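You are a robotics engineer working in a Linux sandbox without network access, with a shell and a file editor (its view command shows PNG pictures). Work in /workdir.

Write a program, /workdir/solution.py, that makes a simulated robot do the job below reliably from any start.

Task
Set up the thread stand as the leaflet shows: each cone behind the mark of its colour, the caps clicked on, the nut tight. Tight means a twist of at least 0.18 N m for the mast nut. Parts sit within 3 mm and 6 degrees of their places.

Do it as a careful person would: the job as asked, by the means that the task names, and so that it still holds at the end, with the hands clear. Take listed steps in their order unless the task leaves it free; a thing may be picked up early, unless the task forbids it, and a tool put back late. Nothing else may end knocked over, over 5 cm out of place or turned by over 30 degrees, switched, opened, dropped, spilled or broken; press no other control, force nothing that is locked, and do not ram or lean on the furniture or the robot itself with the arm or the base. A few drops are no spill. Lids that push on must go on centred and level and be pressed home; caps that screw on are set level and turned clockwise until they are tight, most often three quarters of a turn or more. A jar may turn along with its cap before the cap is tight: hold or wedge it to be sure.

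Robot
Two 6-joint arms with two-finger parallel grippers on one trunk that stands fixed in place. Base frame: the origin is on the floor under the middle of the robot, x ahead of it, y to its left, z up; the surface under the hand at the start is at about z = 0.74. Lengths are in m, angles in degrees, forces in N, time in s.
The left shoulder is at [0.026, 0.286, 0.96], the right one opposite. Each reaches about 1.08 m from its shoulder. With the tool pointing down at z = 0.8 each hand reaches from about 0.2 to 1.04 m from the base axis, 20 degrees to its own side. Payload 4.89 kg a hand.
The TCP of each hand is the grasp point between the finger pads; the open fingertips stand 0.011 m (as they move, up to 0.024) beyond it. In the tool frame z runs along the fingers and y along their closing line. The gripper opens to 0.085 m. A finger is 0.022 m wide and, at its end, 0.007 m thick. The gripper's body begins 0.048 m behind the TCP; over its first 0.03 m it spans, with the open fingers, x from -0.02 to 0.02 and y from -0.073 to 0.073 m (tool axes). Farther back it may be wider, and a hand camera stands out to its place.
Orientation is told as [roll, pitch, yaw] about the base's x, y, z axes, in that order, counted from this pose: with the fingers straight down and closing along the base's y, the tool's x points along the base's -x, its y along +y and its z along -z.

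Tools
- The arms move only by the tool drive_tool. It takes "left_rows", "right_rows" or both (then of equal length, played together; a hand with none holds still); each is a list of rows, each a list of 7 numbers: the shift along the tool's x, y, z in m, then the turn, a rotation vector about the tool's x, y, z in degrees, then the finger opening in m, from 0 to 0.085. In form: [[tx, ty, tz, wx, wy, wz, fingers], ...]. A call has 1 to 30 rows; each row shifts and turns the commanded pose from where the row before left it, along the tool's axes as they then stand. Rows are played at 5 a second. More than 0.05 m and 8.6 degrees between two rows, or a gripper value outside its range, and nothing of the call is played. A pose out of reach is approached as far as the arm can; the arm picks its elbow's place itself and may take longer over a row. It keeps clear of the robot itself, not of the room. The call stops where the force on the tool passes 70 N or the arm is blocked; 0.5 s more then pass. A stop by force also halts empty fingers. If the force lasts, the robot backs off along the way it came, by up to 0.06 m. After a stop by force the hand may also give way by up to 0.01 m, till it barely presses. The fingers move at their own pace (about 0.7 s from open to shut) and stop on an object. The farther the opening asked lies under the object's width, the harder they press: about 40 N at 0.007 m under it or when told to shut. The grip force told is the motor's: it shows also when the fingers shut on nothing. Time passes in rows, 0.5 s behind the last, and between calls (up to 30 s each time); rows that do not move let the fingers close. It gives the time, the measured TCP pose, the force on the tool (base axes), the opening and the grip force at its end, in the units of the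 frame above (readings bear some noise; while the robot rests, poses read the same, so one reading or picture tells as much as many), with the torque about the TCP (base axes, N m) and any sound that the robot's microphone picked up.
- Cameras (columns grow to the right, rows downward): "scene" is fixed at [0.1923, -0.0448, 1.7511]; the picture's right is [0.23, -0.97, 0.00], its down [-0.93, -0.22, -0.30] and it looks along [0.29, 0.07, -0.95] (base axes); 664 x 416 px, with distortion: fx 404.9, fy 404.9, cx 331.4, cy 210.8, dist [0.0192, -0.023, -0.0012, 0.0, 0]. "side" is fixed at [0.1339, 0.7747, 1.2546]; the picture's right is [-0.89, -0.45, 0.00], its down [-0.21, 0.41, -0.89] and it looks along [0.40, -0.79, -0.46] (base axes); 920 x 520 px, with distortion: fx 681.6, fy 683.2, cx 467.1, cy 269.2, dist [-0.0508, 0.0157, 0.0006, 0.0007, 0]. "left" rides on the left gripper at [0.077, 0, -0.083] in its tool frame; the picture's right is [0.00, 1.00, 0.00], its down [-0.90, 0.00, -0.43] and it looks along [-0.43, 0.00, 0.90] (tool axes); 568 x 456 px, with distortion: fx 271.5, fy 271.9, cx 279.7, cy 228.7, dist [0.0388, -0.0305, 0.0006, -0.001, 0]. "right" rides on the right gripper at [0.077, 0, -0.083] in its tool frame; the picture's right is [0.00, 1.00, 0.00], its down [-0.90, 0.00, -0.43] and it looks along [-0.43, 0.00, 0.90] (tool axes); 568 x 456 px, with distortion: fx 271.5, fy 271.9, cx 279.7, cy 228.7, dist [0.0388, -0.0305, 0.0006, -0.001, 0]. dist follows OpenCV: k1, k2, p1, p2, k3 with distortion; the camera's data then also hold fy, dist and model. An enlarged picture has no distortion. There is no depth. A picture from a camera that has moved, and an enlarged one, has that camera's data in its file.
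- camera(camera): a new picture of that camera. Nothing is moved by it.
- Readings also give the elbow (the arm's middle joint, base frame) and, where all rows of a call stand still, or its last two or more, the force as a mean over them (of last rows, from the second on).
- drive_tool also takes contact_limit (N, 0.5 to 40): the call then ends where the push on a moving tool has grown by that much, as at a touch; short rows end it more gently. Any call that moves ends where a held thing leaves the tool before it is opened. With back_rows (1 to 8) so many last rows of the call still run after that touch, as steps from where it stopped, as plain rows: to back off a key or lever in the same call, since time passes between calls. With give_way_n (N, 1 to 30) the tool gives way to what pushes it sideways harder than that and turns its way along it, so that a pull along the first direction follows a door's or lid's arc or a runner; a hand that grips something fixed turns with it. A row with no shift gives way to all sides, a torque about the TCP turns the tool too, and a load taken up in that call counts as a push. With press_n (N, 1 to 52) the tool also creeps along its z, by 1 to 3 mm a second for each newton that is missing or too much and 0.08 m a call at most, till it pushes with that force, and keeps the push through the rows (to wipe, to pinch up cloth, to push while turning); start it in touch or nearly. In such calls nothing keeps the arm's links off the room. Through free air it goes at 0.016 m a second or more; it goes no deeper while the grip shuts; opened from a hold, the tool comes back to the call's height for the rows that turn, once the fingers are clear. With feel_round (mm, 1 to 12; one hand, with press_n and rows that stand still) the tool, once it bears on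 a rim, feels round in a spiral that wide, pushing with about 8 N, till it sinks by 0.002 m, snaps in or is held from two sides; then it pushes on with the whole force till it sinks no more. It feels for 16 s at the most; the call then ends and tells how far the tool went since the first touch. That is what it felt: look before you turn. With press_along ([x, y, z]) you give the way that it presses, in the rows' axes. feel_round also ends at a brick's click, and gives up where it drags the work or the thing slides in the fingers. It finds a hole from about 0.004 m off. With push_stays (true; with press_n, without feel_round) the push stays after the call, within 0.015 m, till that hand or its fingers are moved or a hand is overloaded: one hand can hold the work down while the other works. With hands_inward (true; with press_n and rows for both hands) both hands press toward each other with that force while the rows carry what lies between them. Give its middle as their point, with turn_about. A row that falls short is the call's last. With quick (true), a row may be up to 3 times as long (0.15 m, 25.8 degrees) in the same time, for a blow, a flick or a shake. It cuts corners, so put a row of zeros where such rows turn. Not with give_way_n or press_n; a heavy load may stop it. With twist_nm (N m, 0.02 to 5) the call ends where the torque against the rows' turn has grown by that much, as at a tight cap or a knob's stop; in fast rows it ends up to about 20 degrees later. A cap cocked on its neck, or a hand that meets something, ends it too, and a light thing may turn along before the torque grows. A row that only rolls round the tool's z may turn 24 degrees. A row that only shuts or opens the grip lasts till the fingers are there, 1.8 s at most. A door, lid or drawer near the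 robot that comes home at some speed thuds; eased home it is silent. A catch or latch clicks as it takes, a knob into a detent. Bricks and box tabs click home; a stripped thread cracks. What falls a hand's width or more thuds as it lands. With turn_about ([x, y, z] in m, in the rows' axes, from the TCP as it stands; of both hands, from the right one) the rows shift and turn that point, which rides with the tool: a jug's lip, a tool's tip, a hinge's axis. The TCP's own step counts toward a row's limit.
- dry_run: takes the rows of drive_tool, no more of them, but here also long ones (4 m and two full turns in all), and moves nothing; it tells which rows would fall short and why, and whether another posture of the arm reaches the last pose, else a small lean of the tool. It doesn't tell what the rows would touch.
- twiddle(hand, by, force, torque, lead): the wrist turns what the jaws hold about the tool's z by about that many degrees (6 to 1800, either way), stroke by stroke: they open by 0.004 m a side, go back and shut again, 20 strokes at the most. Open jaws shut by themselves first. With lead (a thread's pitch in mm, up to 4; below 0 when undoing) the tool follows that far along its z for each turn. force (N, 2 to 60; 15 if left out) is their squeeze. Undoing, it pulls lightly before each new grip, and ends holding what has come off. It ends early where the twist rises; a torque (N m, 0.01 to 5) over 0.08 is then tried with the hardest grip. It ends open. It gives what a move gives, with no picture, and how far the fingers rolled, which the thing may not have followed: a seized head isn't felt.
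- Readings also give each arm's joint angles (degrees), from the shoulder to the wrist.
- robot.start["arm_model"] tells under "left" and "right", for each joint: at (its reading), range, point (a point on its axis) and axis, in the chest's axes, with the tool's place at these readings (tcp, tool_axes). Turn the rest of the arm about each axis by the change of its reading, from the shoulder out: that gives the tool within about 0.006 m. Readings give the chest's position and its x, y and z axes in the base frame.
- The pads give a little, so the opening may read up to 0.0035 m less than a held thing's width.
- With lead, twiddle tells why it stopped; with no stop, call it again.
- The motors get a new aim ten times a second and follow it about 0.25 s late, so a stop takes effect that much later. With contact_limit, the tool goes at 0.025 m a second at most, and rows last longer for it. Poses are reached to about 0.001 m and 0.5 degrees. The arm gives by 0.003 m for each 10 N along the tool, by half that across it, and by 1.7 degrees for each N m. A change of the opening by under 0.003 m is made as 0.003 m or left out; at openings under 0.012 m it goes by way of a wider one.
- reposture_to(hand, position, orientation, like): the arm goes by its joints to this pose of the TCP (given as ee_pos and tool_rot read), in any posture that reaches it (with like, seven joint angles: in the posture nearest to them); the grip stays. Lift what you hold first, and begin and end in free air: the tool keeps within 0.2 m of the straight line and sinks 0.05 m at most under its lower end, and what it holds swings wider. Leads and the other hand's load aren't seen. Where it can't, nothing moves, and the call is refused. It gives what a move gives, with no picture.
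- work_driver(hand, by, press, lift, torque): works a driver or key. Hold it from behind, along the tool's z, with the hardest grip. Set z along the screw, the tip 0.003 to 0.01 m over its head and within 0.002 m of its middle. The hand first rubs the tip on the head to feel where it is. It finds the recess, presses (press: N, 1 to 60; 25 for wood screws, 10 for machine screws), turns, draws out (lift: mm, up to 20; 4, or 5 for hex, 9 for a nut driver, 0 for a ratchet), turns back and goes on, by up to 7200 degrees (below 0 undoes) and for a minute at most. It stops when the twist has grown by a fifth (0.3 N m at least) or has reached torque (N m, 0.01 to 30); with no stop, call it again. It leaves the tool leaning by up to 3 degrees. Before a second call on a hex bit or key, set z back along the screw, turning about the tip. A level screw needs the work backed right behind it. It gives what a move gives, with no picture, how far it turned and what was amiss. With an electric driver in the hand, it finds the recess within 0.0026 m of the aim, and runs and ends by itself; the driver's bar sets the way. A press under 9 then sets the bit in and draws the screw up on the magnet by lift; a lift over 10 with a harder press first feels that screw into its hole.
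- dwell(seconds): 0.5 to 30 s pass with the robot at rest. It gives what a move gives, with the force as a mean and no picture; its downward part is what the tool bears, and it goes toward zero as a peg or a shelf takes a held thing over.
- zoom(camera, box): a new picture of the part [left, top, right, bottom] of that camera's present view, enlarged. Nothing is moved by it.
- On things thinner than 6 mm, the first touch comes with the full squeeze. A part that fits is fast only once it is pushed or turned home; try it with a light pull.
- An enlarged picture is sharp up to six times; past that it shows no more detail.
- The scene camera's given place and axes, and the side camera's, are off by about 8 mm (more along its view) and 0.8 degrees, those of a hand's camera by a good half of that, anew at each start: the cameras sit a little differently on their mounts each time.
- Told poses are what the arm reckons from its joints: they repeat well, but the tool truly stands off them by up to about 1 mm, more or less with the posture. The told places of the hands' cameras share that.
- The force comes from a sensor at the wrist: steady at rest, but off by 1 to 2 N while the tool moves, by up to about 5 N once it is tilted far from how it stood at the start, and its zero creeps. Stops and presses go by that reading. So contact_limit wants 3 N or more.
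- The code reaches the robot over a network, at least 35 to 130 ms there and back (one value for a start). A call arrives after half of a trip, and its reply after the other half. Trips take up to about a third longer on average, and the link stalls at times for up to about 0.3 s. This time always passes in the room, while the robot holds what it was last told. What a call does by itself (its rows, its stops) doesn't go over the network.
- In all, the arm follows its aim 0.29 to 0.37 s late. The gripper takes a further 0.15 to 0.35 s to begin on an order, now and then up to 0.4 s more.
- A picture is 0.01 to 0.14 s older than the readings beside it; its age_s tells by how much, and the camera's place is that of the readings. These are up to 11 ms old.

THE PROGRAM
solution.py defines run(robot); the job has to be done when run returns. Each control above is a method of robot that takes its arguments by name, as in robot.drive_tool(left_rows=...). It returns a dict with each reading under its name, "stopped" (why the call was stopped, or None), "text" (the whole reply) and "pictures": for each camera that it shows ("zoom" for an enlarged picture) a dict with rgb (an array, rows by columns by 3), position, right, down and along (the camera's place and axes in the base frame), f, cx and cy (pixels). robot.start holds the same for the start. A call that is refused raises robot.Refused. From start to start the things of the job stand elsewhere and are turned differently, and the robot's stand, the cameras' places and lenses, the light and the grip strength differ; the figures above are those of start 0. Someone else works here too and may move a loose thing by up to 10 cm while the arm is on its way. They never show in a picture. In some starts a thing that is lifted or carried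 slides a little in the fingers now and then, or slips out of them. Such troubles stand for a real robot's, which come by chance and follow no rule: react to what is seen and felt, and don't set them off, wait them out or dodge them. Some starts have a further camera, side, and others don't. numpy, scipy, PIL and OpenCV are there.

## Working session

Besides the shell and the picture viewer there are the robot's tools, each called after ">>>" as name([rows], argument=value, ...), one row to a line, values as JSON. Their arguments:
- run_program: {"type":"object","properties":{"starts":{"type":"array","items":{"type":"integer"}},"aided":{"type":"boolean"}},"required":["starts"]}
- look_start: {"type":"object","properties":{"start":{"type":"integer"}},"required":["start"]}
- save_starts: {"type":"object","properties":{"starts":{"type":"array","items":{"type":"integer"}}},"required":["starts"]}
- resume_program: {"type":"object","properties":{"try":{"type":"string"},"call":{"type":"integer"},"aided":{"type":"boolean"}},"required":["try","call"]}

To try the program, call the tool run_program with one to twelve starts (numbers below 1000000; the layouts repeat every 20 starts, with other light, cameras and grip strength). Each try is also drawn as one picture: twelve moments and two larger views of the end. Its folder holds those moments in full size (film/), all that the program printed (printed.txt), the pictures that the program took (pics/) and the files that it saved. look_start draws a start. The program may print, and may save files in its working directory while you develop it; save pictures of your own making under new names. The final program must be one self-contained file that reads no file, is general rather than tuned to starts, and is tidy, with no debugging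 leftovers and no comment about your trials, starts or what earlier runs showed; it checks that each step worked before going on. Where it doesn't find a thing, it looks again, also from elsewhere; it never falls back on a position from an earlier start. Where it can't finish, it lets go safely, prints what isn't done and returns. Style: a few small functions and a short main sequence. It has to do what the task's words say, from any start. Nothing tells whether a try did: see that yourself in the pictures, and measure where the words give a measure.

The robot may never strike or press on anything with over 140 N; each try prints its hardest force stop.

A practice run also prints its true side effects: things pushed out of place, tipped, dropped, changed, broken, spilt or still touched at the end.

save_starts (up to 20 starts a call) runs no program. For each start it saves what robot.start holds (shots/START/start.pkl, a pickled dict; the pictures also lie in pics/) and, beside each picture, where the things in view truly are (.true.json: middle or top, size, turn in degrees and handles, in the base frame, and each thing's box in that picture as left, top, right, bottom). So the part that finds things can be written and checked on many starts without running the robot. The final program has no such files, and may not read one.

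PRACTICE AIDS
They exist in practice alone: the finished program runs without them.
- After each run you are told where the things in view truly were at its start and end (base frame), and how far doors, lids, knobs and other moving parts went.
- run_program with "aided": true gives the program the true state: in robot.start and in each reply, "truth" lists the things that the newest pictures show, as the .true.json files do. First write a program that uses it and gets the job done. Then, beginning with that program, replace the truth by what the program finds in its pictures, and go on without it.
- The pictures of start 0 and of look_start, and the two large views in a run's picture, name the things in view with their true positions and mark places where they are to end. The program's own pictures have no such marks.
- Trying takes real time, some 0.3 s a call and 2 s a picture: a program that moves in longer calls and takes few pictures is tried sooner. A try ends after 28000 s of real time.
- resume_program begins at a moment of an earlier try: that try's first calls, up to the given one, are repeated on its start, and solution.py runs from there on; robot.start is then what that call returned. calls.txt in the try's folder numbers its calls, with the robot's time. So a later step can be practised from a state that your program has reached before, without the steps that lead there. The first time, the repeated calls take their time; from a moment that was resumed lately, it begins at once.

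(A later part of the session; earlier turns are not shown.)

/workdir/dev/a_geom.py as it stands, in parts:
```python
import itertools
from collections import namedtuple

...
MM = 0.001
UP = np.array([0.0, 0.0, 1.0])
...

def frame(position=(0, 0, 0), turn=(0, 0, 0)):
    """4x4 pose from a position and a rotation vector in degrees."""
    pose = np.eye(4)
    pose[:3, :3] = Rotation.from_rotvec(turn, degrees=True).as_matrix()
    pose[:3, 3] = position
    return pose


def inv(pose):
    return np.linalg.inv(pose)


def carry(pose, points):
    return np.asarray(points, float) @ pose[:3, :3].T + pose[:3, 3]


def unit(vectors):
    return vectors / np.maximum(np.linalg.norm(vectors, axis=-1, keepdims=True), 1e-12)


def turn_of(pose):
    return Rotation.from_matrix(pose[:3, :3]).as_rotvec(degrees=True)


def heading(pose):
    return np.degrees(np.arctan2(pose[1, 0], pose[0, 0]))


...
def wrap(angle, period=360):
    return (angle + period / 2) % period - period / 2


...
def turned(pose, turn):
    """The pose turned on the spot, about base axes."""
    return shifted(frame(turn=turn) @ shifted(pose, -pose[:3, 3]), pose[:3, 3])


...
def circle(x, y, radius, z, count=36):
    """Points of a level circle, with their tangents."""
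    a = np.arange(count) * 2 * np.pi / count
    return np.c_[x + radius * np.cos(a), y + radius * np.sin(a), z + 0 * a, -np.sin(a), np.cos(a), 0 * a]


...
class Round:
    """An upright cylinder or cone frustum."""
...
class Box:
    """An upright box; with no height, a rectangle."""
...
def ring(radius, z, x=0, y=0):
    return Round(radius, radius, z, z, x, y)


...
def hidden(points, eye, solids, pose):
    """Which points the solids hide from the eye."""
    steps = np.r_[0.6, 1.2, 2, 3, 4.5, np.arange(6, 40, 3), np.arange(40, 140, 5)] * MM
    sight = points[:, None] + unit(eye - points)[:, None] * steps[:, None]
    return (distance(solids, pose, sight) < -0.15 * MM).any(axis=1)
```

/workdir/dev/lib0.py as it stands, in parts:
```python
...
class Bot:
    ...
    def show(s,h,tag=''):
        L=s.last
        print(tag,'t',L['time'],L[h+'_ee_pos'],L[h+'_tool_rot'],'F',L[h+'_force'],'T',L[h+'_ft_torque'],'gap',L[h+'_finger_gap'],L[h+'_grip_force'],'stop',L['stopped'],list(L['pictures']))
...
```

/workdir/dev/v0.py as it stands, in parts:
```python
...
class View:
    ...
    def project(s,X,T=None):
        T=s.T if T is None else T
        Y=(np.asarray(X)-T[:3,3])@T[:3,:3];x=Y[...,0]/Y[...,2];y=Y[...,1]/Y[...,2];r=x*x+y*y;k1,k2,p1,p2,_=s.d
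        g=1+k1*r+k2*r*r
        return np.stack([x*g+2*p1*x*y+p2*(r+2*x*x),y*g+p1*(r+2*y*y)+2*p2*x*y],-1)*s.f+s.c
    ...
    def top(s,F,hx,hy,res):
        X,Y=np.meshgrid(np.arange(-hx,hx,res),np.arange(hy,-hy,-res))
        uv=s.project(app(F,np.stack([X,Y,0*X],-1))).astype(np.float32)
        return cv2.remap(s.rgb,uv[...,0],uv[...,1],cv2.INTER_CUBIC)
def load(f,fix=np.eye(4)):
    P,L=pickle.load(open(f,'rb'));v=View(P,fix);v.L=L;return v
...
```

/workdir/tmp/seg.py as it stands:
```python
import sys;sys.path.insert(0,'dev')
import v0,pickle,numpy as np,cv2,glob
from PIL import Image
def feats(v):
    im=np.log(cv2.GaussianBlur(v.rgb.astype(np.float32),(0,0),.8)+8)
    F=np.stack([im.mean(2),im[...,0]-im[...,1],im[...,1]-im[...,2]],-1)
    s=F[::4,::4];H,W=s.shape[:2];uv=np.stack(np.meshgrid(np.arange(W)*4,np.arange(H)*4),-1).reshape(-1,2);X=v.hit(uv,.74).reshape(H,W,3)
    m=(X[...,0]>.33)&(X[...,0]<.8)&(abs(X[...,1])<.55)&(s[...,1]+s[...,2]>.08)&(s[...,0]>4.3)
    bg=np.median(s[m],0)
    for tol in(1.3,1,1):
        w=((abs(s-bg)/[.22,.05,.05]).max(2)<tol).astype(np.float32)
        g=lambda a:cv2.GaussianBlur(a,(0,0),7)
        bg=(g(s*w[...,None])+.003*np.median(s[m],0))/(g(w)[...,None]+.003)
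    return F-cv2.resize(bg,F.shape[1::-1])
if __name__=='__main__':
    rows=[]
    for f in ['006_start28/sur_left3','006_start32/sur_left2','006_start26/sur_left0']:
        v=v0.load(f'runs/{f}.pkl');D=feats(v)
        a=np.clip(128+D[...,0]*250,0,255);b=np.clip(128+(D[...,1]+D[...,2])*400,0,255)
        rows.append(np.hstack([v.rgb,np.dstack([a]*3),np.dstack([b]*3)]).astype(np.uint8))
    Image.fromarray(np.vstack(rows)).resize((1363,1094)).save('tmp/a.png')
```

View /workdir/tmp/a.png

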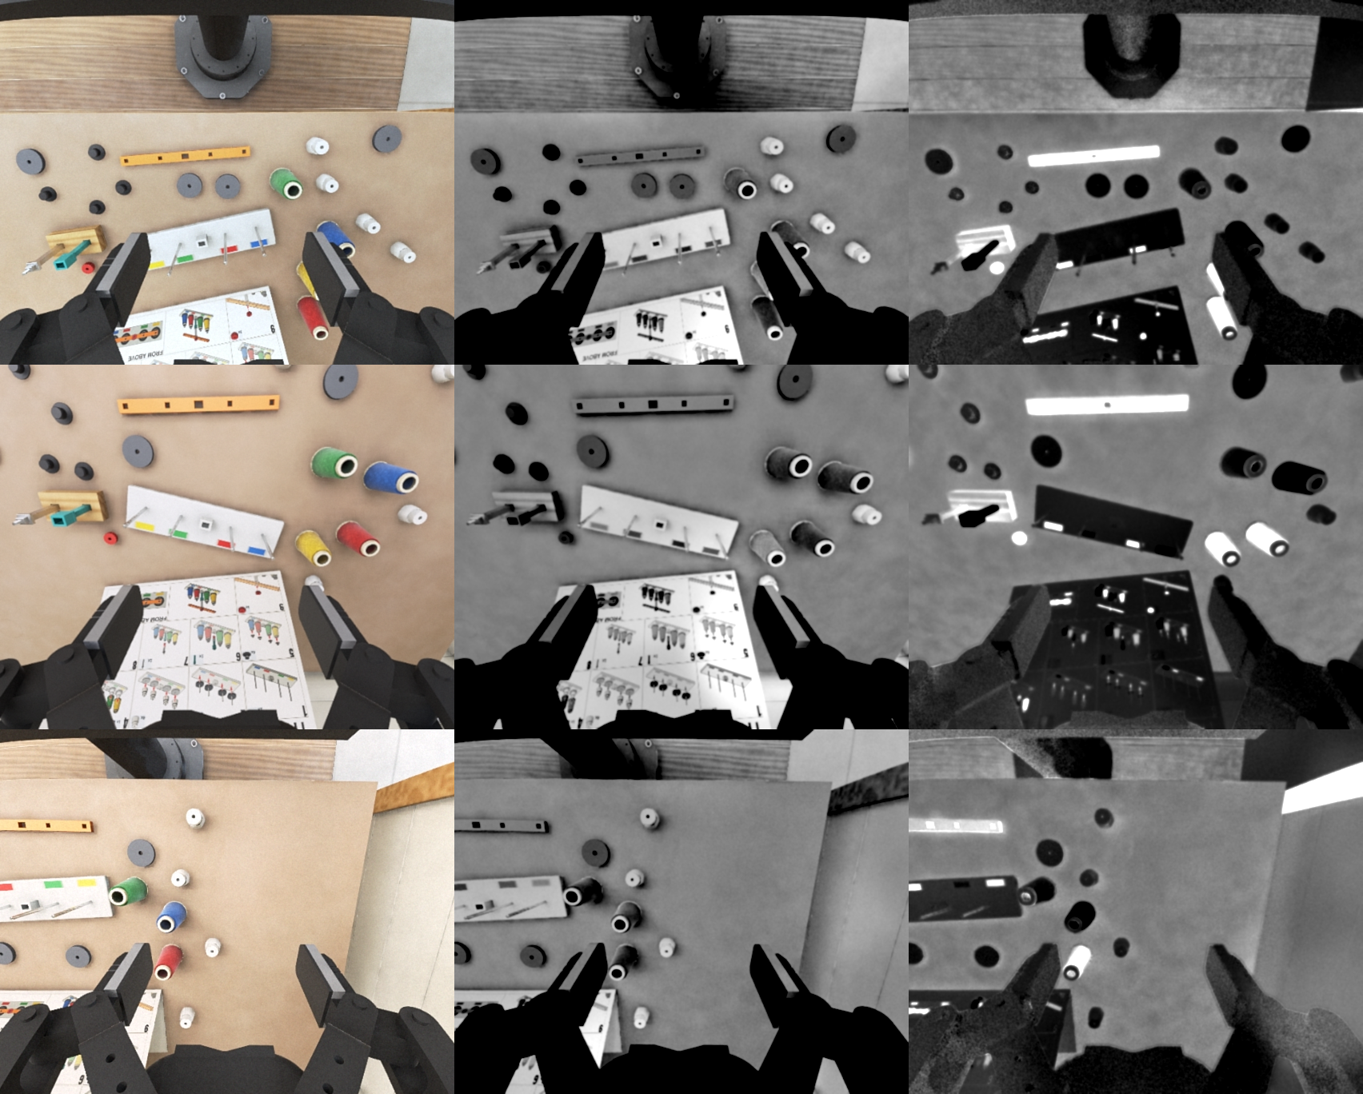

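```bash
cd /workdir; cat > tmp/st.py <<'EOF'
import sys;sys.path.insert(0,'dev');sys.path.insert(0,'tmp')
import v0,pickle,numpy as np,cv2,glob,json,os
from seg import feats
from scipy.spatial.transform import Rotation as Rot
np.set_printoptions(precision=2,suppress=True,linewidth=200)
R0=np.diag([-1.,1,-1])
def truth(i):
    T={}
    for f in glob.glob(f'shots/{i%20}/pics/*.true.json'):
        for t in json.load(open(f))['things']: T[(t['name'],tuple(t['centre']))]=t
    return list(T.values())
C={}
for d in sorted(glob.glob('runs/006_start*')):
    i=int(d.split('start')[1]);T=truth(i)
    for h in('left','right'):
        v=v0.load(f'{d}/sur_{h}1.pkl');R=Rot.from_euler('xyz',v.L[h+'_tool_rot'],degrees=True).as_matrix()@R0
        if h=='left':print(i,v.rgb.shape,v.f,v.c,v.d,R.T@(v.T[:3,3]-v.L[h+'_ee_pos'])*1000,R.T@v.T[:3,2])
        for k in range(4):
            v=v0.load(f'{d}/sur_{h}{k}.pkl');D=feats(v)
            for t in T:
                c=np.array(t['centre']);n=t['name'].split()[-1];a=np.radians(t['yaw']);u=np.array([np.cos(a),np.sin(a),0]);w=np.array([-u[1],u[0],0])
                P={n:c}
                if n=='cushion':P={n:c+[.014,0,0]}
                if n=='cone':P={n:c-[0,0,.01]}
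                if n=='foot':P={n:c+[0,0,.02],'rack':c+.03*u-[0,0,.03]}
                if n=='rod':continue
                if n=='bar':P={n:c+.03*u}
                if n=='base':P={n:c+.085*u-.015*w-[0,0,.047],**{m:c+x*u-.032*w-[0,0,.047] for m,x in zip(('mY','mG','mR','mB'),(-.122,-.052,.052,.122))}}
                for n,X in P.items():
                    uv=v.project(X)
                    if 10<uv[0]<v.rgb.shape[1]-10 and 10<uv[1]<v.rgb.shape[0]*.58:
                        f=D[int(uv[1]),int(uv[0])]
                        if n=='cone': n='cone'+('R' if f[1]>.35 else 'Y' if f[2]>.25 and f[1]>-.2 else 'B' if f[2]<-.35 else 'G')
                        C.setdefault(n,[]).append(f)
for n,v in sorted(C.items()):
    v=np.array(v);print(n,len(v),'L',np.percentile(v[:,0],[3,20,50,80,97]),'a',np.percentile(v[:,1],[3,20,50,80,97]),'b',np.percentile(v[:,2],[3,20,50,80,97]))
EOF
python3 tmp/st.py
```

```text
20 (456, 568, 3) [271.5 271.9] [279.7 228.7] [ 0.04 -0.03  0.   -0.    0.  ] [ 77.85  -0.55 -82.84] [-0.43  0.    0.9 ]
21 (456, 568, 3) [271.5 271.9] [279.7 228.7] [ 0.04 -0.03  0.   -0.    0.  ] [ 75.9   -1.01 -82.9 ] [-0.43  0.    0.9 ]
23 (456, 568, 3) [271.5 271.9] [279.7 228.7] [ 0.04 -0.03  0.   -0.    0.  ] [ 78.4   -0.43 -82.9 ] [-0.43  0.    0.9 ]
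26 (456, 568, 3) [271.5 271.9] [279.7 228.7] [ 0.04 -0.03  0.   -0.    0.  ] [ 75.84  -0.34 -82.57] [-0.43 -0.    0.9 ]
28 (456, 568, 3) [271.5 271.9] [279.7 228.7] [ 0.04 -0.03  0.   -0.    0.  ] [ 77.51   1.31 -82.98] [-0.43  0.    0.9 ]
30 (456, 568, 3) [271.5 271.9] [279.7 228.7] [ 0.04 -0.03  0.   -0.    0.  ] [ 76.16   1.27 -83.03] [-0.43  0.    0.9 ]
32 (456, 568, 3) [271.5 271.9] [279.7 228.7] [ 0.04 -0.03  0.   -0.    0.  ] [ 75.54  -0.49 -82.87] [-0.43  0.    0.9 ]
33 (456, 568, 3) [271.5 271.9] [279.7 228.7] [ 0.04 -0.03  0.   -0.    0.  ] [ 76.89   1.34 -82.73] [-0.43  0.    0.9 ]
35 (456, 568, 3) [271.5 271.9] [279.7 228.7] [ 0.04 -0.03  0.   -0.    0.  ] [ 77.25   1.28 -82.76] [-0.43  0.    0.9 ]
36 (456, 568, 3) [271.5 271.9] [279.7 228.7] [ 0.04 -0.03  0.   -0.    0.  ] [ 78.    -0.16 -83.  ] [-0.43  0.    0.9 ]
37 (456, 568, 3) [271.5 271.9] [279.7 228.7] [ 0.04 -0.03  0.   -0.    0.  ] [ 76.3   -1.42 -83.04] [-0.43  0.    0.9 ]
39 (456, 568, 3) [271.5 271.9] [279.7 228.7] [ 0.04 -0.03  0.   -0.    0.  ] [ 77.84   0.5  -82.86] [-0.43 -0.    0.9 ]
bar 55 L [-0.32 -0.15 -0.07  0.01  0.11] a [-0.07  0.05  0.1   0.18  0.24] b [0.   0.24 0.32 0.58 0.67]
base 57 L [0.05 0.24 0.3  0.38 0.45] a [-0.16 -0.14 -0.12 -0.1  -0.02] b [-0.17 -0.15 -0.14 -0.12 -0.09]
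coneB 39 L [-0.59 -0.46 -0.36 -0.27 -0.19] a [-0.6  -0.57 -0.54 -0.46 -0.37] b [-0.67 -0.64 -0.62 -0.57 -0.51]
coneG 73 L [-2.76 -0.55 -0.35  0.2   0.41] a [-0.74 -0.68 -0.54 -0.12 -0.08] b [-0.24 -0.08  0.25  0.31  0.36]
coneR 28 L [-0.52 -0.47 -0.43 -0.33 -0.29] a [0.7  0.77 0.83 0.87 0.94] b [-0.17 -0.15 -0.13 -0.12 -0.08]
coneY 35 L [-0.26 -0.15 -0.03  0.03  0.09] a [-0.06 -0.04 -0.02  0.01  0.04] b [0.59 0.66 0.76 0.81 0.93]
cushion 198 L [-0.45 -0.27 -0.25 -0.22 -0.12] a [-0.18 -0.15 -0.13 -0.11 -0.05] b [-0.22 -0.21 -0.2  -0.17 -0.11]
foot 36 L [-1.27 -0.61 -0.36 -0.17  0.06] a [-0.95 -0.88 -0.8  -0.43 -0.07] b [-0.17 -0.14 -0.11 -0.04  0.08]
holder 174 L [-0.1   0.09  0.26  0.34  0.46] a [-0.16 -0.14 -0.11 -0.09 -0.03] b [-0.18 -0.15 -0.13 -0.1  -0.05]
mB 53 L [-0.21 -0.17 -0.13  0.21  0.3 ] a [-0.69 -0.63 -0.53 -0.2  -0.11] b [-0.59 -0.51 -0.41 -0.2  -0.13]
mG 71 L [-0.29 -0.25 -0.18  0.08  0.32] a [-0.87 -0.78 -0.66 -0.34 -0.12] b [-0.14  0.06  0.3   0.36  0.42]
mR 53 L [-0.44 -0.37 -0.3  -0.02  0.31] a [-0.12  0.33  0.67  0.79  0.92] b [-0.16 -0.13 -0.11 -0.09 -0.05]
mY 64 L [-0.12 -0.02  0.03  0.18  0.33] a [-0.15 -0.12 -0.08 -0.06 -0.03] b [-0.13  0.26  0.62  0.83  0.99]
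rack 38 L [-0.74 -0.47 -0.03  0.05  0.11] a [-0.84 -0.58 -0.02  0.03  0.08] b [-0.11 -0.07  0.14  0.19  0.25]
```

```bash
cd /workdir; cat > tmp/g1.py <<'EOF'
import sys;sys.path.insert(0,'dev')
import v0,pickle,numpy as np,cv2
from PIL import Image
from scipy.spatial.transform import Rotation as Rot
R0=np.diag([-1.,1,-1]);ims=[]
for n,ax in(('grip90_85',1),('grip90_55',1),('grip90_25',1),('grip0_55',0)):
    v=v0.load(f'runs/004_start0/{n}.pkl');L=v.L
    R=Rot.from_euler('xyz',L['right_tool_rot'],degrees=True).as_matrix()@R0
    F=np.eye(4);F[:3,0]=R[:,ax];F[:3,1]=-R[:,2];F[:3,2]=np.cross(F[:3,0],F[:3,1]);F[:3,3]=L['right_ee_pos']-.06*R[:,2]
    im=v.top(F,.11 if ax==0 else .08,.1,.0005);im=(255*(im/255.)**.55).astype(np.uint8)
    c=im.shape[1]//2
    for x in range(c%20,im.shape[1],20): im[::3,x]=(255,0,0) if x==c else (0,160,255)
    for y in range(0,im.shape[0],20): im[y,::3]=(255,0,0) if y==320 else (0,160,255)
    ims.append(im[:400])
Image.fromarray(np.hstack(ims)).save('tmp/a.png')
EOF
python3 tmp/g1.py
```

```text
(no output)
```

View /workdir/tmp/a.png

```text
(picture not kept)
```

```bash
cd /workdir
cat > dev/b_parts.py <<'EOF'


# ---------------------------------------------------------------- the parts, the stand and the gripper

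# solids: the body, standing on the origin; lines: holes and prints that show as edges; period: the turn that maps it
# onto itself (0 if round); width: across the grip; tips: height of the fingertips on it; squeeze: opening under width.
Kind = namedtuple("Kind", "name colour solids lines period width tips squeeze", defaults=(0, 0, 0, 0))

TABLE_GUESS = 0.74
SLAB_TOP, SOCKET_TOP, PIN_TOP = 14, 35, 122
PIN_X, PIN_Y, MARK_Y = (-122, -52, 52, 122), 8, -32
THREAD_COLOURS = ("yellow", "green", "red", "blue")

PINS = [Round(3, 3, SLAB_TOP, PIN_TOP - 0.9, x, PIN_Y) for x in PIN_X]
MARKS = [Box(39.4, 14.5, SLAB_TOP, SLAB_TOP, x, MARK_Y) for x in PIN_X]
SLAB = Box(320, 88, 0, SLAB_TOP)
STAND = Kind("stand", "white", PINS + [Box(23.8, 19.9, SLAB_TOP, SOCKET_TOP, 0, PIN_Y)],
             MARKS + [ring(2.1, PIN_TOP, x, PIN_Y) for x in PIN_X] + [Box(14.7, 10.7, SOCKET_TOP, SOCKET_TOP, 0, PIN_Y)], 360)
CUSHION = Kind("cushion", "grey", [Round(27, 27, 0, 8.4), Round(27, 26.4, 8.4, 9)], [ring(4.6, 9), ring(3.5, 7.9)], 0, 54, 1.5, 3)
HOLDER = Kind("holder", "white", [Round(17.6, 15.4, 0, 22.5), Round(13, 13, 22.5, 36)], [ring(3.5, 35)], 0, 26, 24, 8)
CONES = {colour: Kind(colour + " cone", colour, [Round(26.4, 18.5, 5, 78.5), Round(26.5, 26.5, 0, 5), Round(15.1, 15.1, 78.5, 85)],
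                      [ring(10.5, 85)], 0, 40, 65, 6) for colour in THREAD_COLOURS}
CAP = Kind("cap", "black", [Round(17, 17, 0, 2.4), Round(8.3, 8.3, 2.4, 18), Round(8.3, 7.5, 18, 18.8)], [], 0, 17, 4.5, 17)
FOOT = Kind("mast foot", "teal", [Box(13.7, 9.8, 0, 75), Box(21.9, 17.9, 75, 102)], [Box(14.7, 10.7, 102, 102)], 180, 18, 82, 18)
ROD = Kind("mast rod", None, [Box(13.9, 9.7, 0, 89), Box(21.9, 17.8, 89, 93.7), Box(13.9, 9.6, 93.7, 102.4),
                              Round(2.9, 2.9, 102.4, 115)], [], 180, 18, 80, 18)
BAR = Kind("guide bar", "orange", [Box(267.6, 19.8, 0, 10)],
           [Box(14.9, 10.9, 10, 10)] + [Box(8.1, 8.1, 10, 10, x) for x in PIN_X], 180, 20, 1.5, 20)
NUT = Kind("nut", "red", [Round(13, 13, 0, 12)], [ring(3.4, 12)], 0, 26, 2.5, 26)
RACK = Kind("rack", "wood", [Box(110, 56, 0, 24)], [], 180)
RACK_FLOOR, RACK_HOLE = 4, 30
LEAFLET_WIDTH, LEAFLET_HEIGHT, LEAFLET_LEAN = 0.42, 0.297, 60
PALM = 47 * MM


def fingertip(opening):
    """How far the fingertips stand beyond the TCP: they swing on a 57 mm link."""
    return np.sqrt(0.05715 ** 2 - (opening / 2 - 0.0051) ** 2) - 0.0322


def gripper(opening):
    """The gripper's solids in the tool frame."""
    tip, half = fingertip(opening) / MM, opening / 2 / MM
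    fingers = [Box(length, width, tip - back, tip - front, 0, side * (half + offset)) for side in (-1, 1)
               for length, width, back, front, offset in ((22, 7, 38, 0, 3.5), (22, 7, 45, 6, 10), (28, 32, 60, 42, 16))]
    return fingers + [Box(39, 2 * max(half + 32, 67), -100, tip - 58), Round(40, 40, -200, -95), Round(62, 62, -320, -190),
                      Box(70, 30, -130, -86, 65), Box(24, 36, -125, -79, -46)]


def on_leaflet(across, up):
    """Points of the leaning sheet, in a frame at the middle of its lower edge with x pointing behind it."""
    across, up = (grid.ravel() for grid in np.meshgrid(across, up))
    lean = np.radians(LEAFLET_LEAN)
    return np.c_[up * np.cos(lean), across, up * np.sin(lean)]
EOF
cat > dev/c_vision.py <<'EOF'


# ---------------------------------------------------------------- pictures

class View:
    """A picture with its camera; `blockers` are (solids, pose) pairs that may hide things in it."""

    def __init__(self, picture, mount_error=np.eye(4), blockers=()):
        self.rgb = picture["rgb"]
        self.size = np.array(self.rgb.shape[1::-1])
        self.focal = np.array([picture["f"], picture.get("fy", picture["f"])])
        self.centre = np.array([picture["cx"], picture["cy"]]) - 0.5
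        self.dist = np.array(picture.get("dist", np.zeros(5)), float)
        self.told = frame(picture["position"])
        self.told[:3, :3] = Rotation.from_matrix(np.array([picture[k] for k in ("right", "down", "along")]).T).as_matrix()
        self.pose = self.told @ mount_error
        self.blockers = list(blockers)

    @property
    def eye(self):
        return self.pose[:3, 3]

    def pixels(self, in_camera):
        depth = np.maximum(in_camera[..., 2], 0.005)
        x, y = in_camera[..., 0] / depth, in_camera[..., 1] / depth
        r = np.minimum(x * x + y * y, 2.2)
        k1, k2, p1, p2, _ = self.dist
        scale = 1 + k1 * r + k2 * r * r + 2 * p1 * y + 2 * p2 * x
        return np.stack([x * scale + p2 * r, y * scale + p1 * r], -1) * self.focal + self.centre

    def project(self, points):
        return self.pixels(carry(inv(self.pose), points))

    def hit(self, pixels, z):
        """Where the pixels' rays meet the level plane at z."""
        flat = (np.reshape(pixels, (-1, 1, 2)) - self.centre) / self.focal
        flat = cv2.undistortPoints(flat, np.eye(3), self.dist)[:, 0]
        rays = np.c_[flat, np.ones(len(flat))] @ self.pose[:3, :3].T
        return self.eye + rays * (z - self.eye[2]) / np.minimum(rays[:, 2:], -1e-3)

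    def inside(self, pixels, margin=0):
        return ((pixels >= margin) & (pixels <= self.size - 1 - margin)).all(-1)

    def silhouette(self, solids, pose):
        mask = np.zeros(self.rgb.shape[:2], np.uint8)
        for solid in solids:
            corners = carry(inv(self.pose) @ pose, solid.corners())
            if corners[:, 2].min() > 0.02:
                cv2.fillConvexPoly(mask, cv2.convexHull(np.int32(self.pixels(corners) * 8)), 1, shift=3)
        return mask

    @cached_property
    def clear(self):
        """The pixels that no blocker covers."""
        covered = sum((self.silhouette(*blocker) for blocker in self.blockers), np.zeros(self.rgb.shape[:2], np.uint8))
        return cv2.dilate(covered, np.ones((9, 9), np.uint8)) == 0

    @cached_property
    def tones(self):
        """Log brightness, red over green and green over blue, each against the bare table near by."""
        log = np.log(cv2.GaussianBlur(np.float32(self.rgb), (0, 0), 0.8) + 8)
        tones = np.dstack([log.mean(2), log[..., 0] - log[..., 1], log[..., 1] - log[..., 2]])
        small = tones[::4, ::4]
        spots = self.hit(np.stack(np.mgrid[:self.size[1]:4, :self.size[0]:4][::-1], -1), TABLE_GUESS).reshape(small.shape)
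        brownish = (small[..., 1:].sum(2) > 0.08) & (small[..., 0] > 4.2)
        likely = brownish & (np.abs(spots[..., 0] - 0.58) < 0.26) & (np.abs(spots[..., 1]) < 0.6)
        table = usual = np.median(small[likely] if likely.sum() > 200 else small.reshape(-1, 3), axis=0)
        for slack in (1.3, 1, 1):
            bare = np.float32((np.abs(small - table) < slack * np.array([0.22, 0.05, 0.05])).all(2))[..., None]
            blurred = cv2.GaussianBlur(np.dstack([small * bare, bare]), (0, 0), 7)
            table = (blurred[..., :3] + 0.003 * usual) / (blurred[..., 3:] + 0.003)
        return tones - cv2.resize(table, tuple(map(int, self.size)))

    @cached_property
    def colours(self):
        light, red, yellow = np.moveaxis(self.tones, -1, 0)
        warm = red + yellow
        plain = (np.abs(red + 0.1) < 0.2) & (np.abs(yellow + 0.13) < 0.22)
        masks = dict(white=plain & (light > -0.06) & (warm - 0.25 * np.minimum(light, 0.3) < -0.14),
                     grey=plain & (light > -0.7) & (light < -0.05) & (warm < -0.15),
                     black=plain & (light < -0.55) & (warm < -0.03),
                     red=(red > 0.33) & (yellow < 0.15),
                     orange=(yellow > 0.13) & (red > -0.03) & (red < 0.5) & (warm > 0.22),
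                     wood=(yellow > 0.06) & (np.abs(red) < 0.2),
                     yellow=(yellow > 0.25) & (red > -0.25) & (red < 0.1),
                     green=(red < -0.27) & (yellow > 0.03),
                     teal=(red < -0.35) & (yellow < 0.03) & (yellow > -0.32),
                     blue=(red < -0.25) & (yellow < -0.33))
        masks["mark"] = np.any([masks[colour] for colour in THREAD_COLOURS], axis=0)
        return {name: mask & self.clear for name, mask in masks.items()}

    def sample(self, mask, points):
        """The mask's value at the points, and whether they are in sight."""
        pixels = np.round(self.project(points)).astype(int)
        u, v = np.moveaxis(np.clip(pixels, 0, self.size - 1), -1, 0)
        seen = self.inside(pixels) & self.clear[v, u]
        return mask[v, u] & seen, seen

    def blobs(self, colour, least=8):
        """The pixels of each patch of that colour."""
        count, labels, stats, _ = cv2.connectedComponentsWithStats(np.uint8(self.colours[colour]))
        return [np.argwhere(labels[y:y + h, x:x + w] == i)[:, ::-1] + (x, y)
                for i, (x, y, w, h, area) in enumerate(stats) if i and area >= least]


# ---------------------------------------------------------------- finding things by colour

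def agreement(views, probes, poses):
    """For each pose, how well its probes (colour, points, weight) land on their colours."""
    score = 0
    for colour, points, weight in probes:
        spots = points @ poses[:, :3, :3].transpose(0, 2, 1) + poses[:, None, :3, 3]
        hits, seen = np.sum([view.sample(view.colours[colour], spots) for view in views], axis=(0, 3))
        score = score + weight * hits / np.maximum(seen, 0.8 * len(points))
    return score


def slide(views, probes, pose, span, swing=0):
    """The best pose within `span` and `swing` degrees of the given one on its level, with its score."""
    for shrink in (1, 1 / 3, 1 / 9):
        steps = np.linspace(-1, 1, 7) * shrink
        spins = [turned(pose, UP * angle) for angle in (steps * swing if swing else [0])]
        poses = np.repeat(spins, 49, axis=0)
        offsets = np.tile(list(itertools.product(steps, steps)), (len(spins), 1))
        poses[:, :2, 3] += offsets * span
        scores = agreement(views, probes, poses)
        best = np.argmax(scores - 1e-3 * np.linalg.norm(offsets, axis=1))
        pose = poses[best]
    return pose, scores[best]


def outline_probes(view, kind, pose, height):
    """Probes within and just round the outline that the part would show; None if it would be out of sight."""
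    body = view.silhouette(kind.solids, pose)
    near, far = (cv2.dilate(body, cv2.getStructuringElement(cv2.MORPH_ELLIPSE, (n, n))) for n in (3, 9))
    probes = []
    for mask, weight in ((body, 1), (far - near, -1)):
        pixels = cv2.findNonZero(mask)
        if pixels is None:
            return None
        pixels = pixels[np.random.default_rng(0).integers(len(pixels), size=120)]
        probes.append((kind.colour, carry(inv(pose), view.hit(pixels, height)), weight))
    return probes


def middle(kind):
    corners = np.vstack([solid.corners() for solid in kind.solids])
    return (corners.min(0) + corners.max(0)) / 2


def long_axis(points):
    """Heading along which the points spread most."""
    along = np.linalg.eigh(np.cov(points[:, :2].T))[1][:, 1]
    return np.degrees(np.arctan2(along[1], along[0]))


def spot(view, kind, floor, least=0.55):
    """(score, pose) of each part of that kind that stands upright on the level `floor` in a wide picture."""
    found, height = [], floor + middle(kind)[2]
    for blob in view.blobs(kind.colour):
        spots = view.hit(blob, height)
        pose = frame([*spots.mean(0)[:2], floor], UP * (long_axis(spots) if kind.period else 0))
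        if not in_work_area(pose) or not 0.35 < len(blob) / max(view.silhouette(kind.solids, pose).sum(), 1) < 2.2:
            continue
        for span in (0.015, 0.004):
            probes = outline_probes(view, kind, pose, height)
            pose, score = slide([view], probes, pose, span, span * 400 if kind.period else 0) if probes else (pose, 0)
        corners = carry(pose, np.vstack([solid.corners() for solid in kind.solids]))
        if score > least and view.sample(view.clear, corners)[1].mean() > 0.9:
            found.append((score, pose))
    return found


def in_work_area(pose):
    return 0.2 < pose[0, 3] < 1.0 and abs(pose[1, 3]) < 0.68


def slab_points(xs, ys):
    return MM * np.array([(x, y, SLAB_TOP) for x in xs for y in ys])


def spot_stand(view, floor):
    """(score, pose) of the stand, from any two of its marks; its white slab tells which way it faces."""
    blobs = [blob for colour in THREAD_COLOURS for blob in view.blobs(colour, 20)]
    spots = [view.hit(blob, floor + SLAB_TOP * MM) for blob in blobs]
    marks = [points.mean(0) for points in spots if 0.005 < np.linalg.norm(points.std(0)) < 0.018]
    poses = []
    for (a, b), (xa, xb) in itertools.product(itertools.permutations(marks, 2), itertools.combinations(PIN_X, 2)):
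        if abs(np.linalg.norm(b - a) - (xb - xa) * MM) < 0.014:
            pose = frame([*(a + b)[:2] / 2, floor], UP * np.degrees(np.arctan2(*(b - a)[1::-1])))
            poses.append(pose @ frame([-(xa + xb) / 2 * MM, -MARK_Y * MM, 0]))
    if not poses:
        return 0, None
    prints = slab_points([x + d for x in PIN_X for d in (-16, -8, 0, 8, 16)], MARK_Y + np.array([-4, 0, 4]))
    gaps = slab_points([x + d for x in PIN_X for d in (-25, 25)] + [0], MARK_Y + np.array([-4, 4]))
    bare = slab_points([-154, -87, -20, 20, 87, 154], [-18, 36])
    probes = [("mark", prints, 0.6), ("white", gaps, 0.25), ("white", bare, 0.15)]
    pose, score = slide([view], probes, poses[np.argmax(agreement([view], probes, np.array(poses)))], 0.006, 2)
    return score, pose


def mark_colours(views, stand):
    """The colour of the mark before each pin."""
    votes = [[sum(view.sample(view.colours[colour], carry(stand, slab_points(x + np.arange(-14, 15, 4), [MARK_Y])))[0].sum()
                  for view in views) for colour in THREAD_COLOURS] for x in PIN_X]
    order = max(itertools.permutations(range(4)), key=lambda order: sum(votes[i][c] for i, c in enumerate(order)))
    return [THREAD_COLOURS[c] for c in order]


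def spot_leaflet(views, floor):
    """(score, pose) of the big white sheet that leans behind the parts."""
    half, across, up = LEAFLET_WIDTH / 2, np.linspace(-0.2, 0.2, 15), np.linspace(0.01, 0.2, 7)
    within = np.vstack([on_leaflet(across, [0.006, 0.012, 0.1, 0.19]), on_leaflet([0.008 - half, half - 0.008], up)])
    beside = np.vstack([np.c_[np.full(15, -0.012), across, np.zeros(15)], on_leaflet([-0.012 - half, half + 0.012], up)])
    probes = [("white", within, 1), ("white", beside, -1)]
    poses = np.array([frame([x, y, floor], UP * yaw) for x in np.arange(0.5, 1.0, 0.02)
                      for y in np.arange(-0.4, 0.41, 0.04) for yaw in range(-40, 41, 8)])
    seeds = poses[np.argsort(-agreement(views, probes, poses))[:4]]
    pose, score = max((slide(views, probes, seed, 0.03, 6) for seed in seeds), key=lambda found: found[1])
    return score, pose


# ---------------------------------------------------------------- measuring things by their edges

def find_edges(image, pixels, normals, reach):
    """Offsets along the normals to the likeliest edge within `reach` pixels, and where there is one."""
    step = max(0.5, reach / 16)
    steps = np.arange(-reach - 2 * step, reach + 2.01 * step, step)
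    spots = np.float32(pixels[:, None] + normals[:, None] * steps[:, None])
    profile = cv2.remap(image, spots[..., 0], spots[..., 1], cv2.INTER_LINEAR, borderMode=cv2.BORDER_REPLICATE)
    slope = np.linalg.norm(profile[:, 2:] - profile[:, :-2], axis=2) / (2 * step)
    before, here, after, steps = slope[:, :-2], slope[:, 1:-1], slope[:, 2:], steps[2:-2]
    merit = np.sqrt(here) * np.exp(-(steps / reach) ** 2) * (here >= before) * (here > after)
    pick = np.arange(len(pixels)), merit.argmax(1)
    bend = np.minimum(before[pick] - 2 * here[pick] + after[pick], -1e-6)
    return steps[pick[1]] + step * (before[pick] - after[pick]) / (2 * bend), merit[pick] > 0, here[pick]


def visible_edges(view, kind, pose, others):
    """The part's edge points and tangents (in its own frame) that the view should show."""
    eye = carry(inv(pose), view.eye)
    edges = np.vstack([shape.edges(eye) for shape in kind.solids + kind.lines])
    edges = edges[view.inside(view.project(carry(pose, edges[:, :3])), 4)]
    for solids, place in [(kind.solids, pose), *view.blockers, *others]:
        edges = edges[~hidden(carry(pose, edges[:, :3]), view.eye, solids, place)]
    return edges


def match_edges(view, edges, pose, reach):
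    """Pairs the edge points with edges of the picture: points, their pixels, normals and the search's reach in pixels."""
    points = carry(pose, edges[:, :3])
    pixels = view.project(points)
    normals = unit(view.project(points + 1e-4 * edges[:, 3:] @ pose[:3, :3].T) - pixels)[:, ::-1] * (-1, 1)
    reach = max(2.0, reach * view.focal[0] / np.linalg.norm(points.mean(0) - view.eye))
    blur = np.clip(reach / 8, 0.9, 3)
    offsets, found, slope = find_edges(cv2.GaussianBlur(np.sqrt(np.float32(view.rgb) + 4), (0, 0), blur), pixels, normals, reach)
    found &= slope * blur > 0.09
    return edges[found, :3], (pixels + normals * offsets[:, None])[found], normals[found], reach


def fit(views, kind, guess, spread, reaches=(3, 2, 1.2, 0.7, 0.4, 0.3), others=()):
    """The part's pose by its edges, and the share of them that match.

    `spread` is the doubt in the guess along and about the part's axes (mm, degrees), `reaches` how far
    (mm) each round searches."""
    spread, change, share = np.array(spread, float), np.zeros(6), 0

    def pose_at(change):
        return guess @ frame(change[:3] * spread[:3] * MM, change[3:] * spread[3:])

    for round_no, reach in enumerate(reaches):
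        if round_no % 3 == 0:
            edges = [visible_edges(view, kind, pose_at(change), others) for view in views]
        matches = [(view, *match_edges(view, seen, pose_at(change), reach * MM)) for view, seen in zip(views, edges) if len(seen)]
        if sum(len(match[1]) for match in matches) < 12:
            return guess, 0

        def misses(change):
            pose = pose_at(change)
            return np.concatenate([((view.project(carry(pose, points)) - pixels) * normals).sum(1) / limit
                                   for view, points, pixels, normals, limit in matches])

        slopes = np.stack([(misses(change + step) - misses(change)) / 0.01 for step in np.eye(6) * 0.01], 1)
        for _ in range(4):
            miss = misses(change)
            weighted = slopes.T * (600 / len(miss) / (1 + (3 * miss) ** 2) ** 2)
            change = change - np.linalg.solve(weighted @ slopes + np.eye(6), weighted @ miss + change)
        share = (np.abs(misses(change)) < 0.5).sum() / sum(map(len, edges))
    return pose_at(change), share


def solve_mount(views, poses, stand):
    """The hand camera's mount error and the stand's pose that explain where each view alone put the stand."""
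    points = np.vstack([slab_points(PIN_X, [MARK_Y]), MM * np.array([(x, PIN_Y, z) for x in PIN_X for z in (SLAB_TOP, 90)])])
    seen = [view.project(carry(pose, points)) for view, pose in zip(views, poses)]
    doubt = np.array([5, 5, 5, 0.6, 0.6, 0.6, 30, 30, 2, 10])

    def unpack(x):
        return frame(x[:3] * MM, x[3:6]), stand @ frame(x[6:9] * MM, UP * x[9])

    def misses(x):
        error, pose = unpack(x)
        return np.concatenate([(view.pixels(carry(inv(view.told @ error) @ pose, points)) - pixels)[view.inside(pixels)].ravel()
                               for view, pixels in zip(views, seen)])

    x = least_squares(lambda x: np.r_[misses(x), x / doubt], np.zeros(10), loss="soft_l1").x
    return *unpack(x), np.sqrt(np.mean(misses(x) ** 2))
EOF
sed -i 's/^from collections import namedtuple/from collections import namedtuple\nfrom functools import cached_property/' dev/a_geom.py
cat > dev/off.py <<'EOF'
import glob,json,pickle,time,os
exec(''.join(open(f'/workdir/dev/{f}.py').read() for f in('a_geom','b_parts','c_vision')))
from PIL import Image
np.set_printoptions(precision=2,suppress=True,linewidth=200)
def truth(i):
    T={}
    for f in glob.glob(f'/workdir/shots/{i%20}/pics/*.true.json'):
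        for t in json.load(open(f))['things']: T[(t['name'],tuple(t['centre']))]=t
    return list(T.values())
def load(f,h,err=np.eye(4)):
    P,L=pickle.load(open(f,'rb'))
    T=frame(L[h+'_ee_pos']);T[:3,:3]=Rotation.from_euler('xyz',L[h+'_tool_rot'],degrees=True).as_matrix()@np.diag([-1.,1,-1])
    return View(P,err,[(gripper(L[h+'_finger_gap']),T)])
def draw(v,kind,pose,im=None,col=(255,0,255),others=()):
    im=v.rgb.copy() if im is None else im
    E=visible_edges(v,kind,pose,others)
    for u in v.project(carry(pose,E[:,:3])): cv2.circle(im,tuple(int(a*16) for a in u),12,col,-1,cv2.LINE_AA,4)
    return im
EOF
cat > tmp/t1.py <<'EOF'
exec(open('/workdir/dev/off.py').read())
CAL={}
for d in sorted(glob.glob('runs/006_start*')):
    i=int(d.split('start')[1]);B=[t for t in truth(i) if 'base' in t['name']][0]
    for h in('left','right'):
        t0=time.time()
        V=[load(f'{d}/cal_{h}{k}.pkl',h) for k in range(5)];P=[];S=[]
        for v in V:
            s,p=spot_stand(v,.74);p,sh=fit([v],STAND,p,[4,4,6,.8,.8,1.5],(5,4,3,2,1.2,.7,.5));P.append(p);S+=[s,sh]
        err,st,rms=solve_mount(V,P,P[0]@inv(frame((0,0,0)))if 0 else frame([*P[0][:2,3],.74],UP*heading(P[0])))
        CAL[i,h]=err,st
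        print(i,h[0],np.array(S),'err',(err[:3,3]*1000).round(1),turn_of(err),'d',((st[:3,3]-[*B['centre'][:2],.74])*1000).round(1),round(wrap(heading(st)-B['yaw']),1),'rms',rms.round(2),''.join(c[0] for c in mark_colours(V,st)),round(time.time()-t0,1))
pickle.dump(CAL,open('tmp/cal.pkl','wb'))
EOF
python3 tmp/t1.py
```

```text
20 l [0.94 0.82 0.94 0.84 0.98 0.79 0.99 0.74 0.94 0.85] err [ 3.7  5.3 -9.1] [0.19 0.12 0.18] d [ 0.2 -0.5  2.1] -0.3 rms 0.26 ygrb 0.5
20 r [1.   0.9  0.98 0.88 1.   0.87 1.   0.89 1.   0.84] err [-1.2  1.3 -0.4] [-0.07  0.16  0.2 ] d [ 0.2 -0.4  0.2] -0.3 rms 0.21 ygrb 0.4
21 l [1.   0.84 1.   0.9  1.   0.92 1.   0.86 1.   0.86] err [ 4.1  0.5 -1.3] [0.05 0.45 0.14] d [ 0.6 -1.6  0.3] 0.0 rms 0.09 ygrb 0.5
21 r [1.   0.83 0.99 0.88 1.   0.83 1.   0.86 1.   0.87] err [-1.9  0.5  7. ] [ 0.21 -0.03  0.01] d [1.3 0.3 0.6] -0.3 rms 0.18 ygrb 0.4
23 l [1.   0.9  1.   0.87 1.   0.87 1.   0.89 1.   0.88] err [0.8 1.5 3.8] [-0.28 -0.   -0.56] d [-1.8 -0.5  0.4] 0.3 rms 0.13 ygrb 0.4
23 r [1.   0.86 1.   0.89 1.   0.86 0.99 0.83 1.   0.89] err [-5.   5.2  0.3] [-0.6  -0.6   0.04] d [-1.1 -1.1  0.7] 0.1 rms 0.23 ygrb 0.4
26 l [0.93 0.85 0.91 0.87 0.91 0.89 0.93 0.84 0.91 0.67] err [-0.7  3.7 -8.3] [ 0.1  -0.   -0.56] d [ 1.3 -0.6 -0.2] 0.5 rms 0.5 ygrb 0.4
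26 r [1.   0.85 0.98 0.84 1.   0.86 0.99 0.87 0.99 0.86] err [ 4.4  5.2 -2.9] [-0.02 -0.02  0.02] d [0.4 0.5 0.5] 0.6 rms 0.11 ygrb 0.4
28 l [0.97 0.92 1.   0.87 0.94 0.87 0.96 0.8  1.   0.89] err [-1.3 -4.2 -2.9] [ 0.48 -0.17  0.15] d [-0.7  1.5 -0.4] -0.1 rms 0.15 ygrb 0.4
28 r [0.97 0.9  1.   0.91 0.97 0.82 0.97 0.9  1.   0.87] err [ 0.3 -4.5 -0.8] [-0.01 -0.09 -0.35] d [-1.3  0.7  0.4] -0.5 rms 0.2 ygrb 0.5
30 l [1.   0.83 1.   0.81 0.97 0.77 0.98 0.78 1.   0.75] err [-3.4  1.  -1.8] [-0.3   0.02  0.1 ] d [0.4 0.8 0.1] -0.2 rms 0.24 ygrb 0.4
30 r [1.   0.83 1.   0.79 1.   0.77 0.96 0.77 1.   0.88] err [1.2 3.4 4.7] [-0.06 -0.17 -0.04] d [-1.3  1.   1.1] -0.6 rms 0.23 ygrb 0.4
32 l [0.97 0.88 1.   0.89 0.95 0.85 0.99 0.82 1.   0.87] err [0.7 2.1 0.2] [-0.07  0.3  -0.14] d [1.4 0.2 0.3] -0.4 rms 0.18 ygrb 0.4
32 r [0.92 0.51 0.94 0.73 0.97 0.66 0.88 0.74 0.94 0.78] err [-1.6 -1.1  6.3] [ 0.36  0.62 -0.69] d [ 1.4  1.5 -1.7] -0.4 rms 1.21 ygrb 0.5
33 l [0.99 0.83 0.97 0.85 1.   0.86 1.   0.85 0.97 0.86] err [-3.3  4.1  7.7] [0.31 0.37 0.53] d [0.7 1.4 0.9] 0.2 rms 0.18 ygrb 0.5
33 r [1.   0.77 0.97 0.74 1.   0.85 1.   0.83 1.   0.85] err [-5.8  1.3  2.3] [ 0.22 -0.08 -0.11] d [-0.2  1.2  0.5] 0.1 rms 0.27 ygrb 0.4
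35 l [1.   0.85 1.   0.91 1.   0.87 1.   0.82 1.   0.84] err [5.5 0.4 4.2] [-0.14  0.11 -0.11] d [-0.2  1.7 -0.6] -0.4 rms 0.29 ygrb 0.5
35 r [1.   0.91 1.   0.9  1.   0.88 1.   0.88 1.   0.86] err [2.9 5.2 7.7] [-0.33 -0.28 -0.03] d [-0.9  0.9 -0.3] -0.8 rms 0.2 ygrb 0.5
36 l [0.98 0.75 0.97 0.82 1.   0.84 1.   0.82 0.98 0.82] err [1.8 3.7 7.8] [0.33 0.21 0.13] d [-2.  -0.4 -0.2] 0.2 rms 0.24 ygrb 0.4
36 r [0.8  0.59 0.78 0.48 1.   0.8  0.99 0.72 0.83 0.42] err [-4.   1.2 -3.4] [ 0.01 -0.19  0.07] d [-0.9 -1.1 -0.9] 0.5 rms 0.41 ygrb 0.4
37 l [1.   0.83 0.98 0.83 1.   0.9  1.   0.88 1.   0.84] err [ 4.4 -1.4 -5.5] [ 0.48 -0.13 -0.53] d [-0.  -0.9 -0.4] -0.3 rms 0.2 ygrb 0.4
37 r [1.   0.75 1.   0.63 1.   0.76 1.   0.84 1.   0.81] err [ 1.1 -1.6  2.5] [0.25 0.05 0.07] d [ 2.1 -0.2 -1. ] 0.2 rms 0.23 ygrb 0.4
39 l [1.   0.82 1.   0.86 1.   0.88 1.   0.85 1.   0.87] err [ 0.5 -5.3 -5.3] [0.13 0.22 0.03] d [-1.2  0.1 -0.6] 0.0 rms 0.19 ygrb 0.5
39 r [1.   0.84 1.   0.85 1.   0.88 1.   0.89 1.   0.86] err [-2.2 -0.6  6.8] [-0.11  0.32 -0.24] d [-0.9 -0.2  0.1] -0.2 rms 0.25 ygrb 0.5
```

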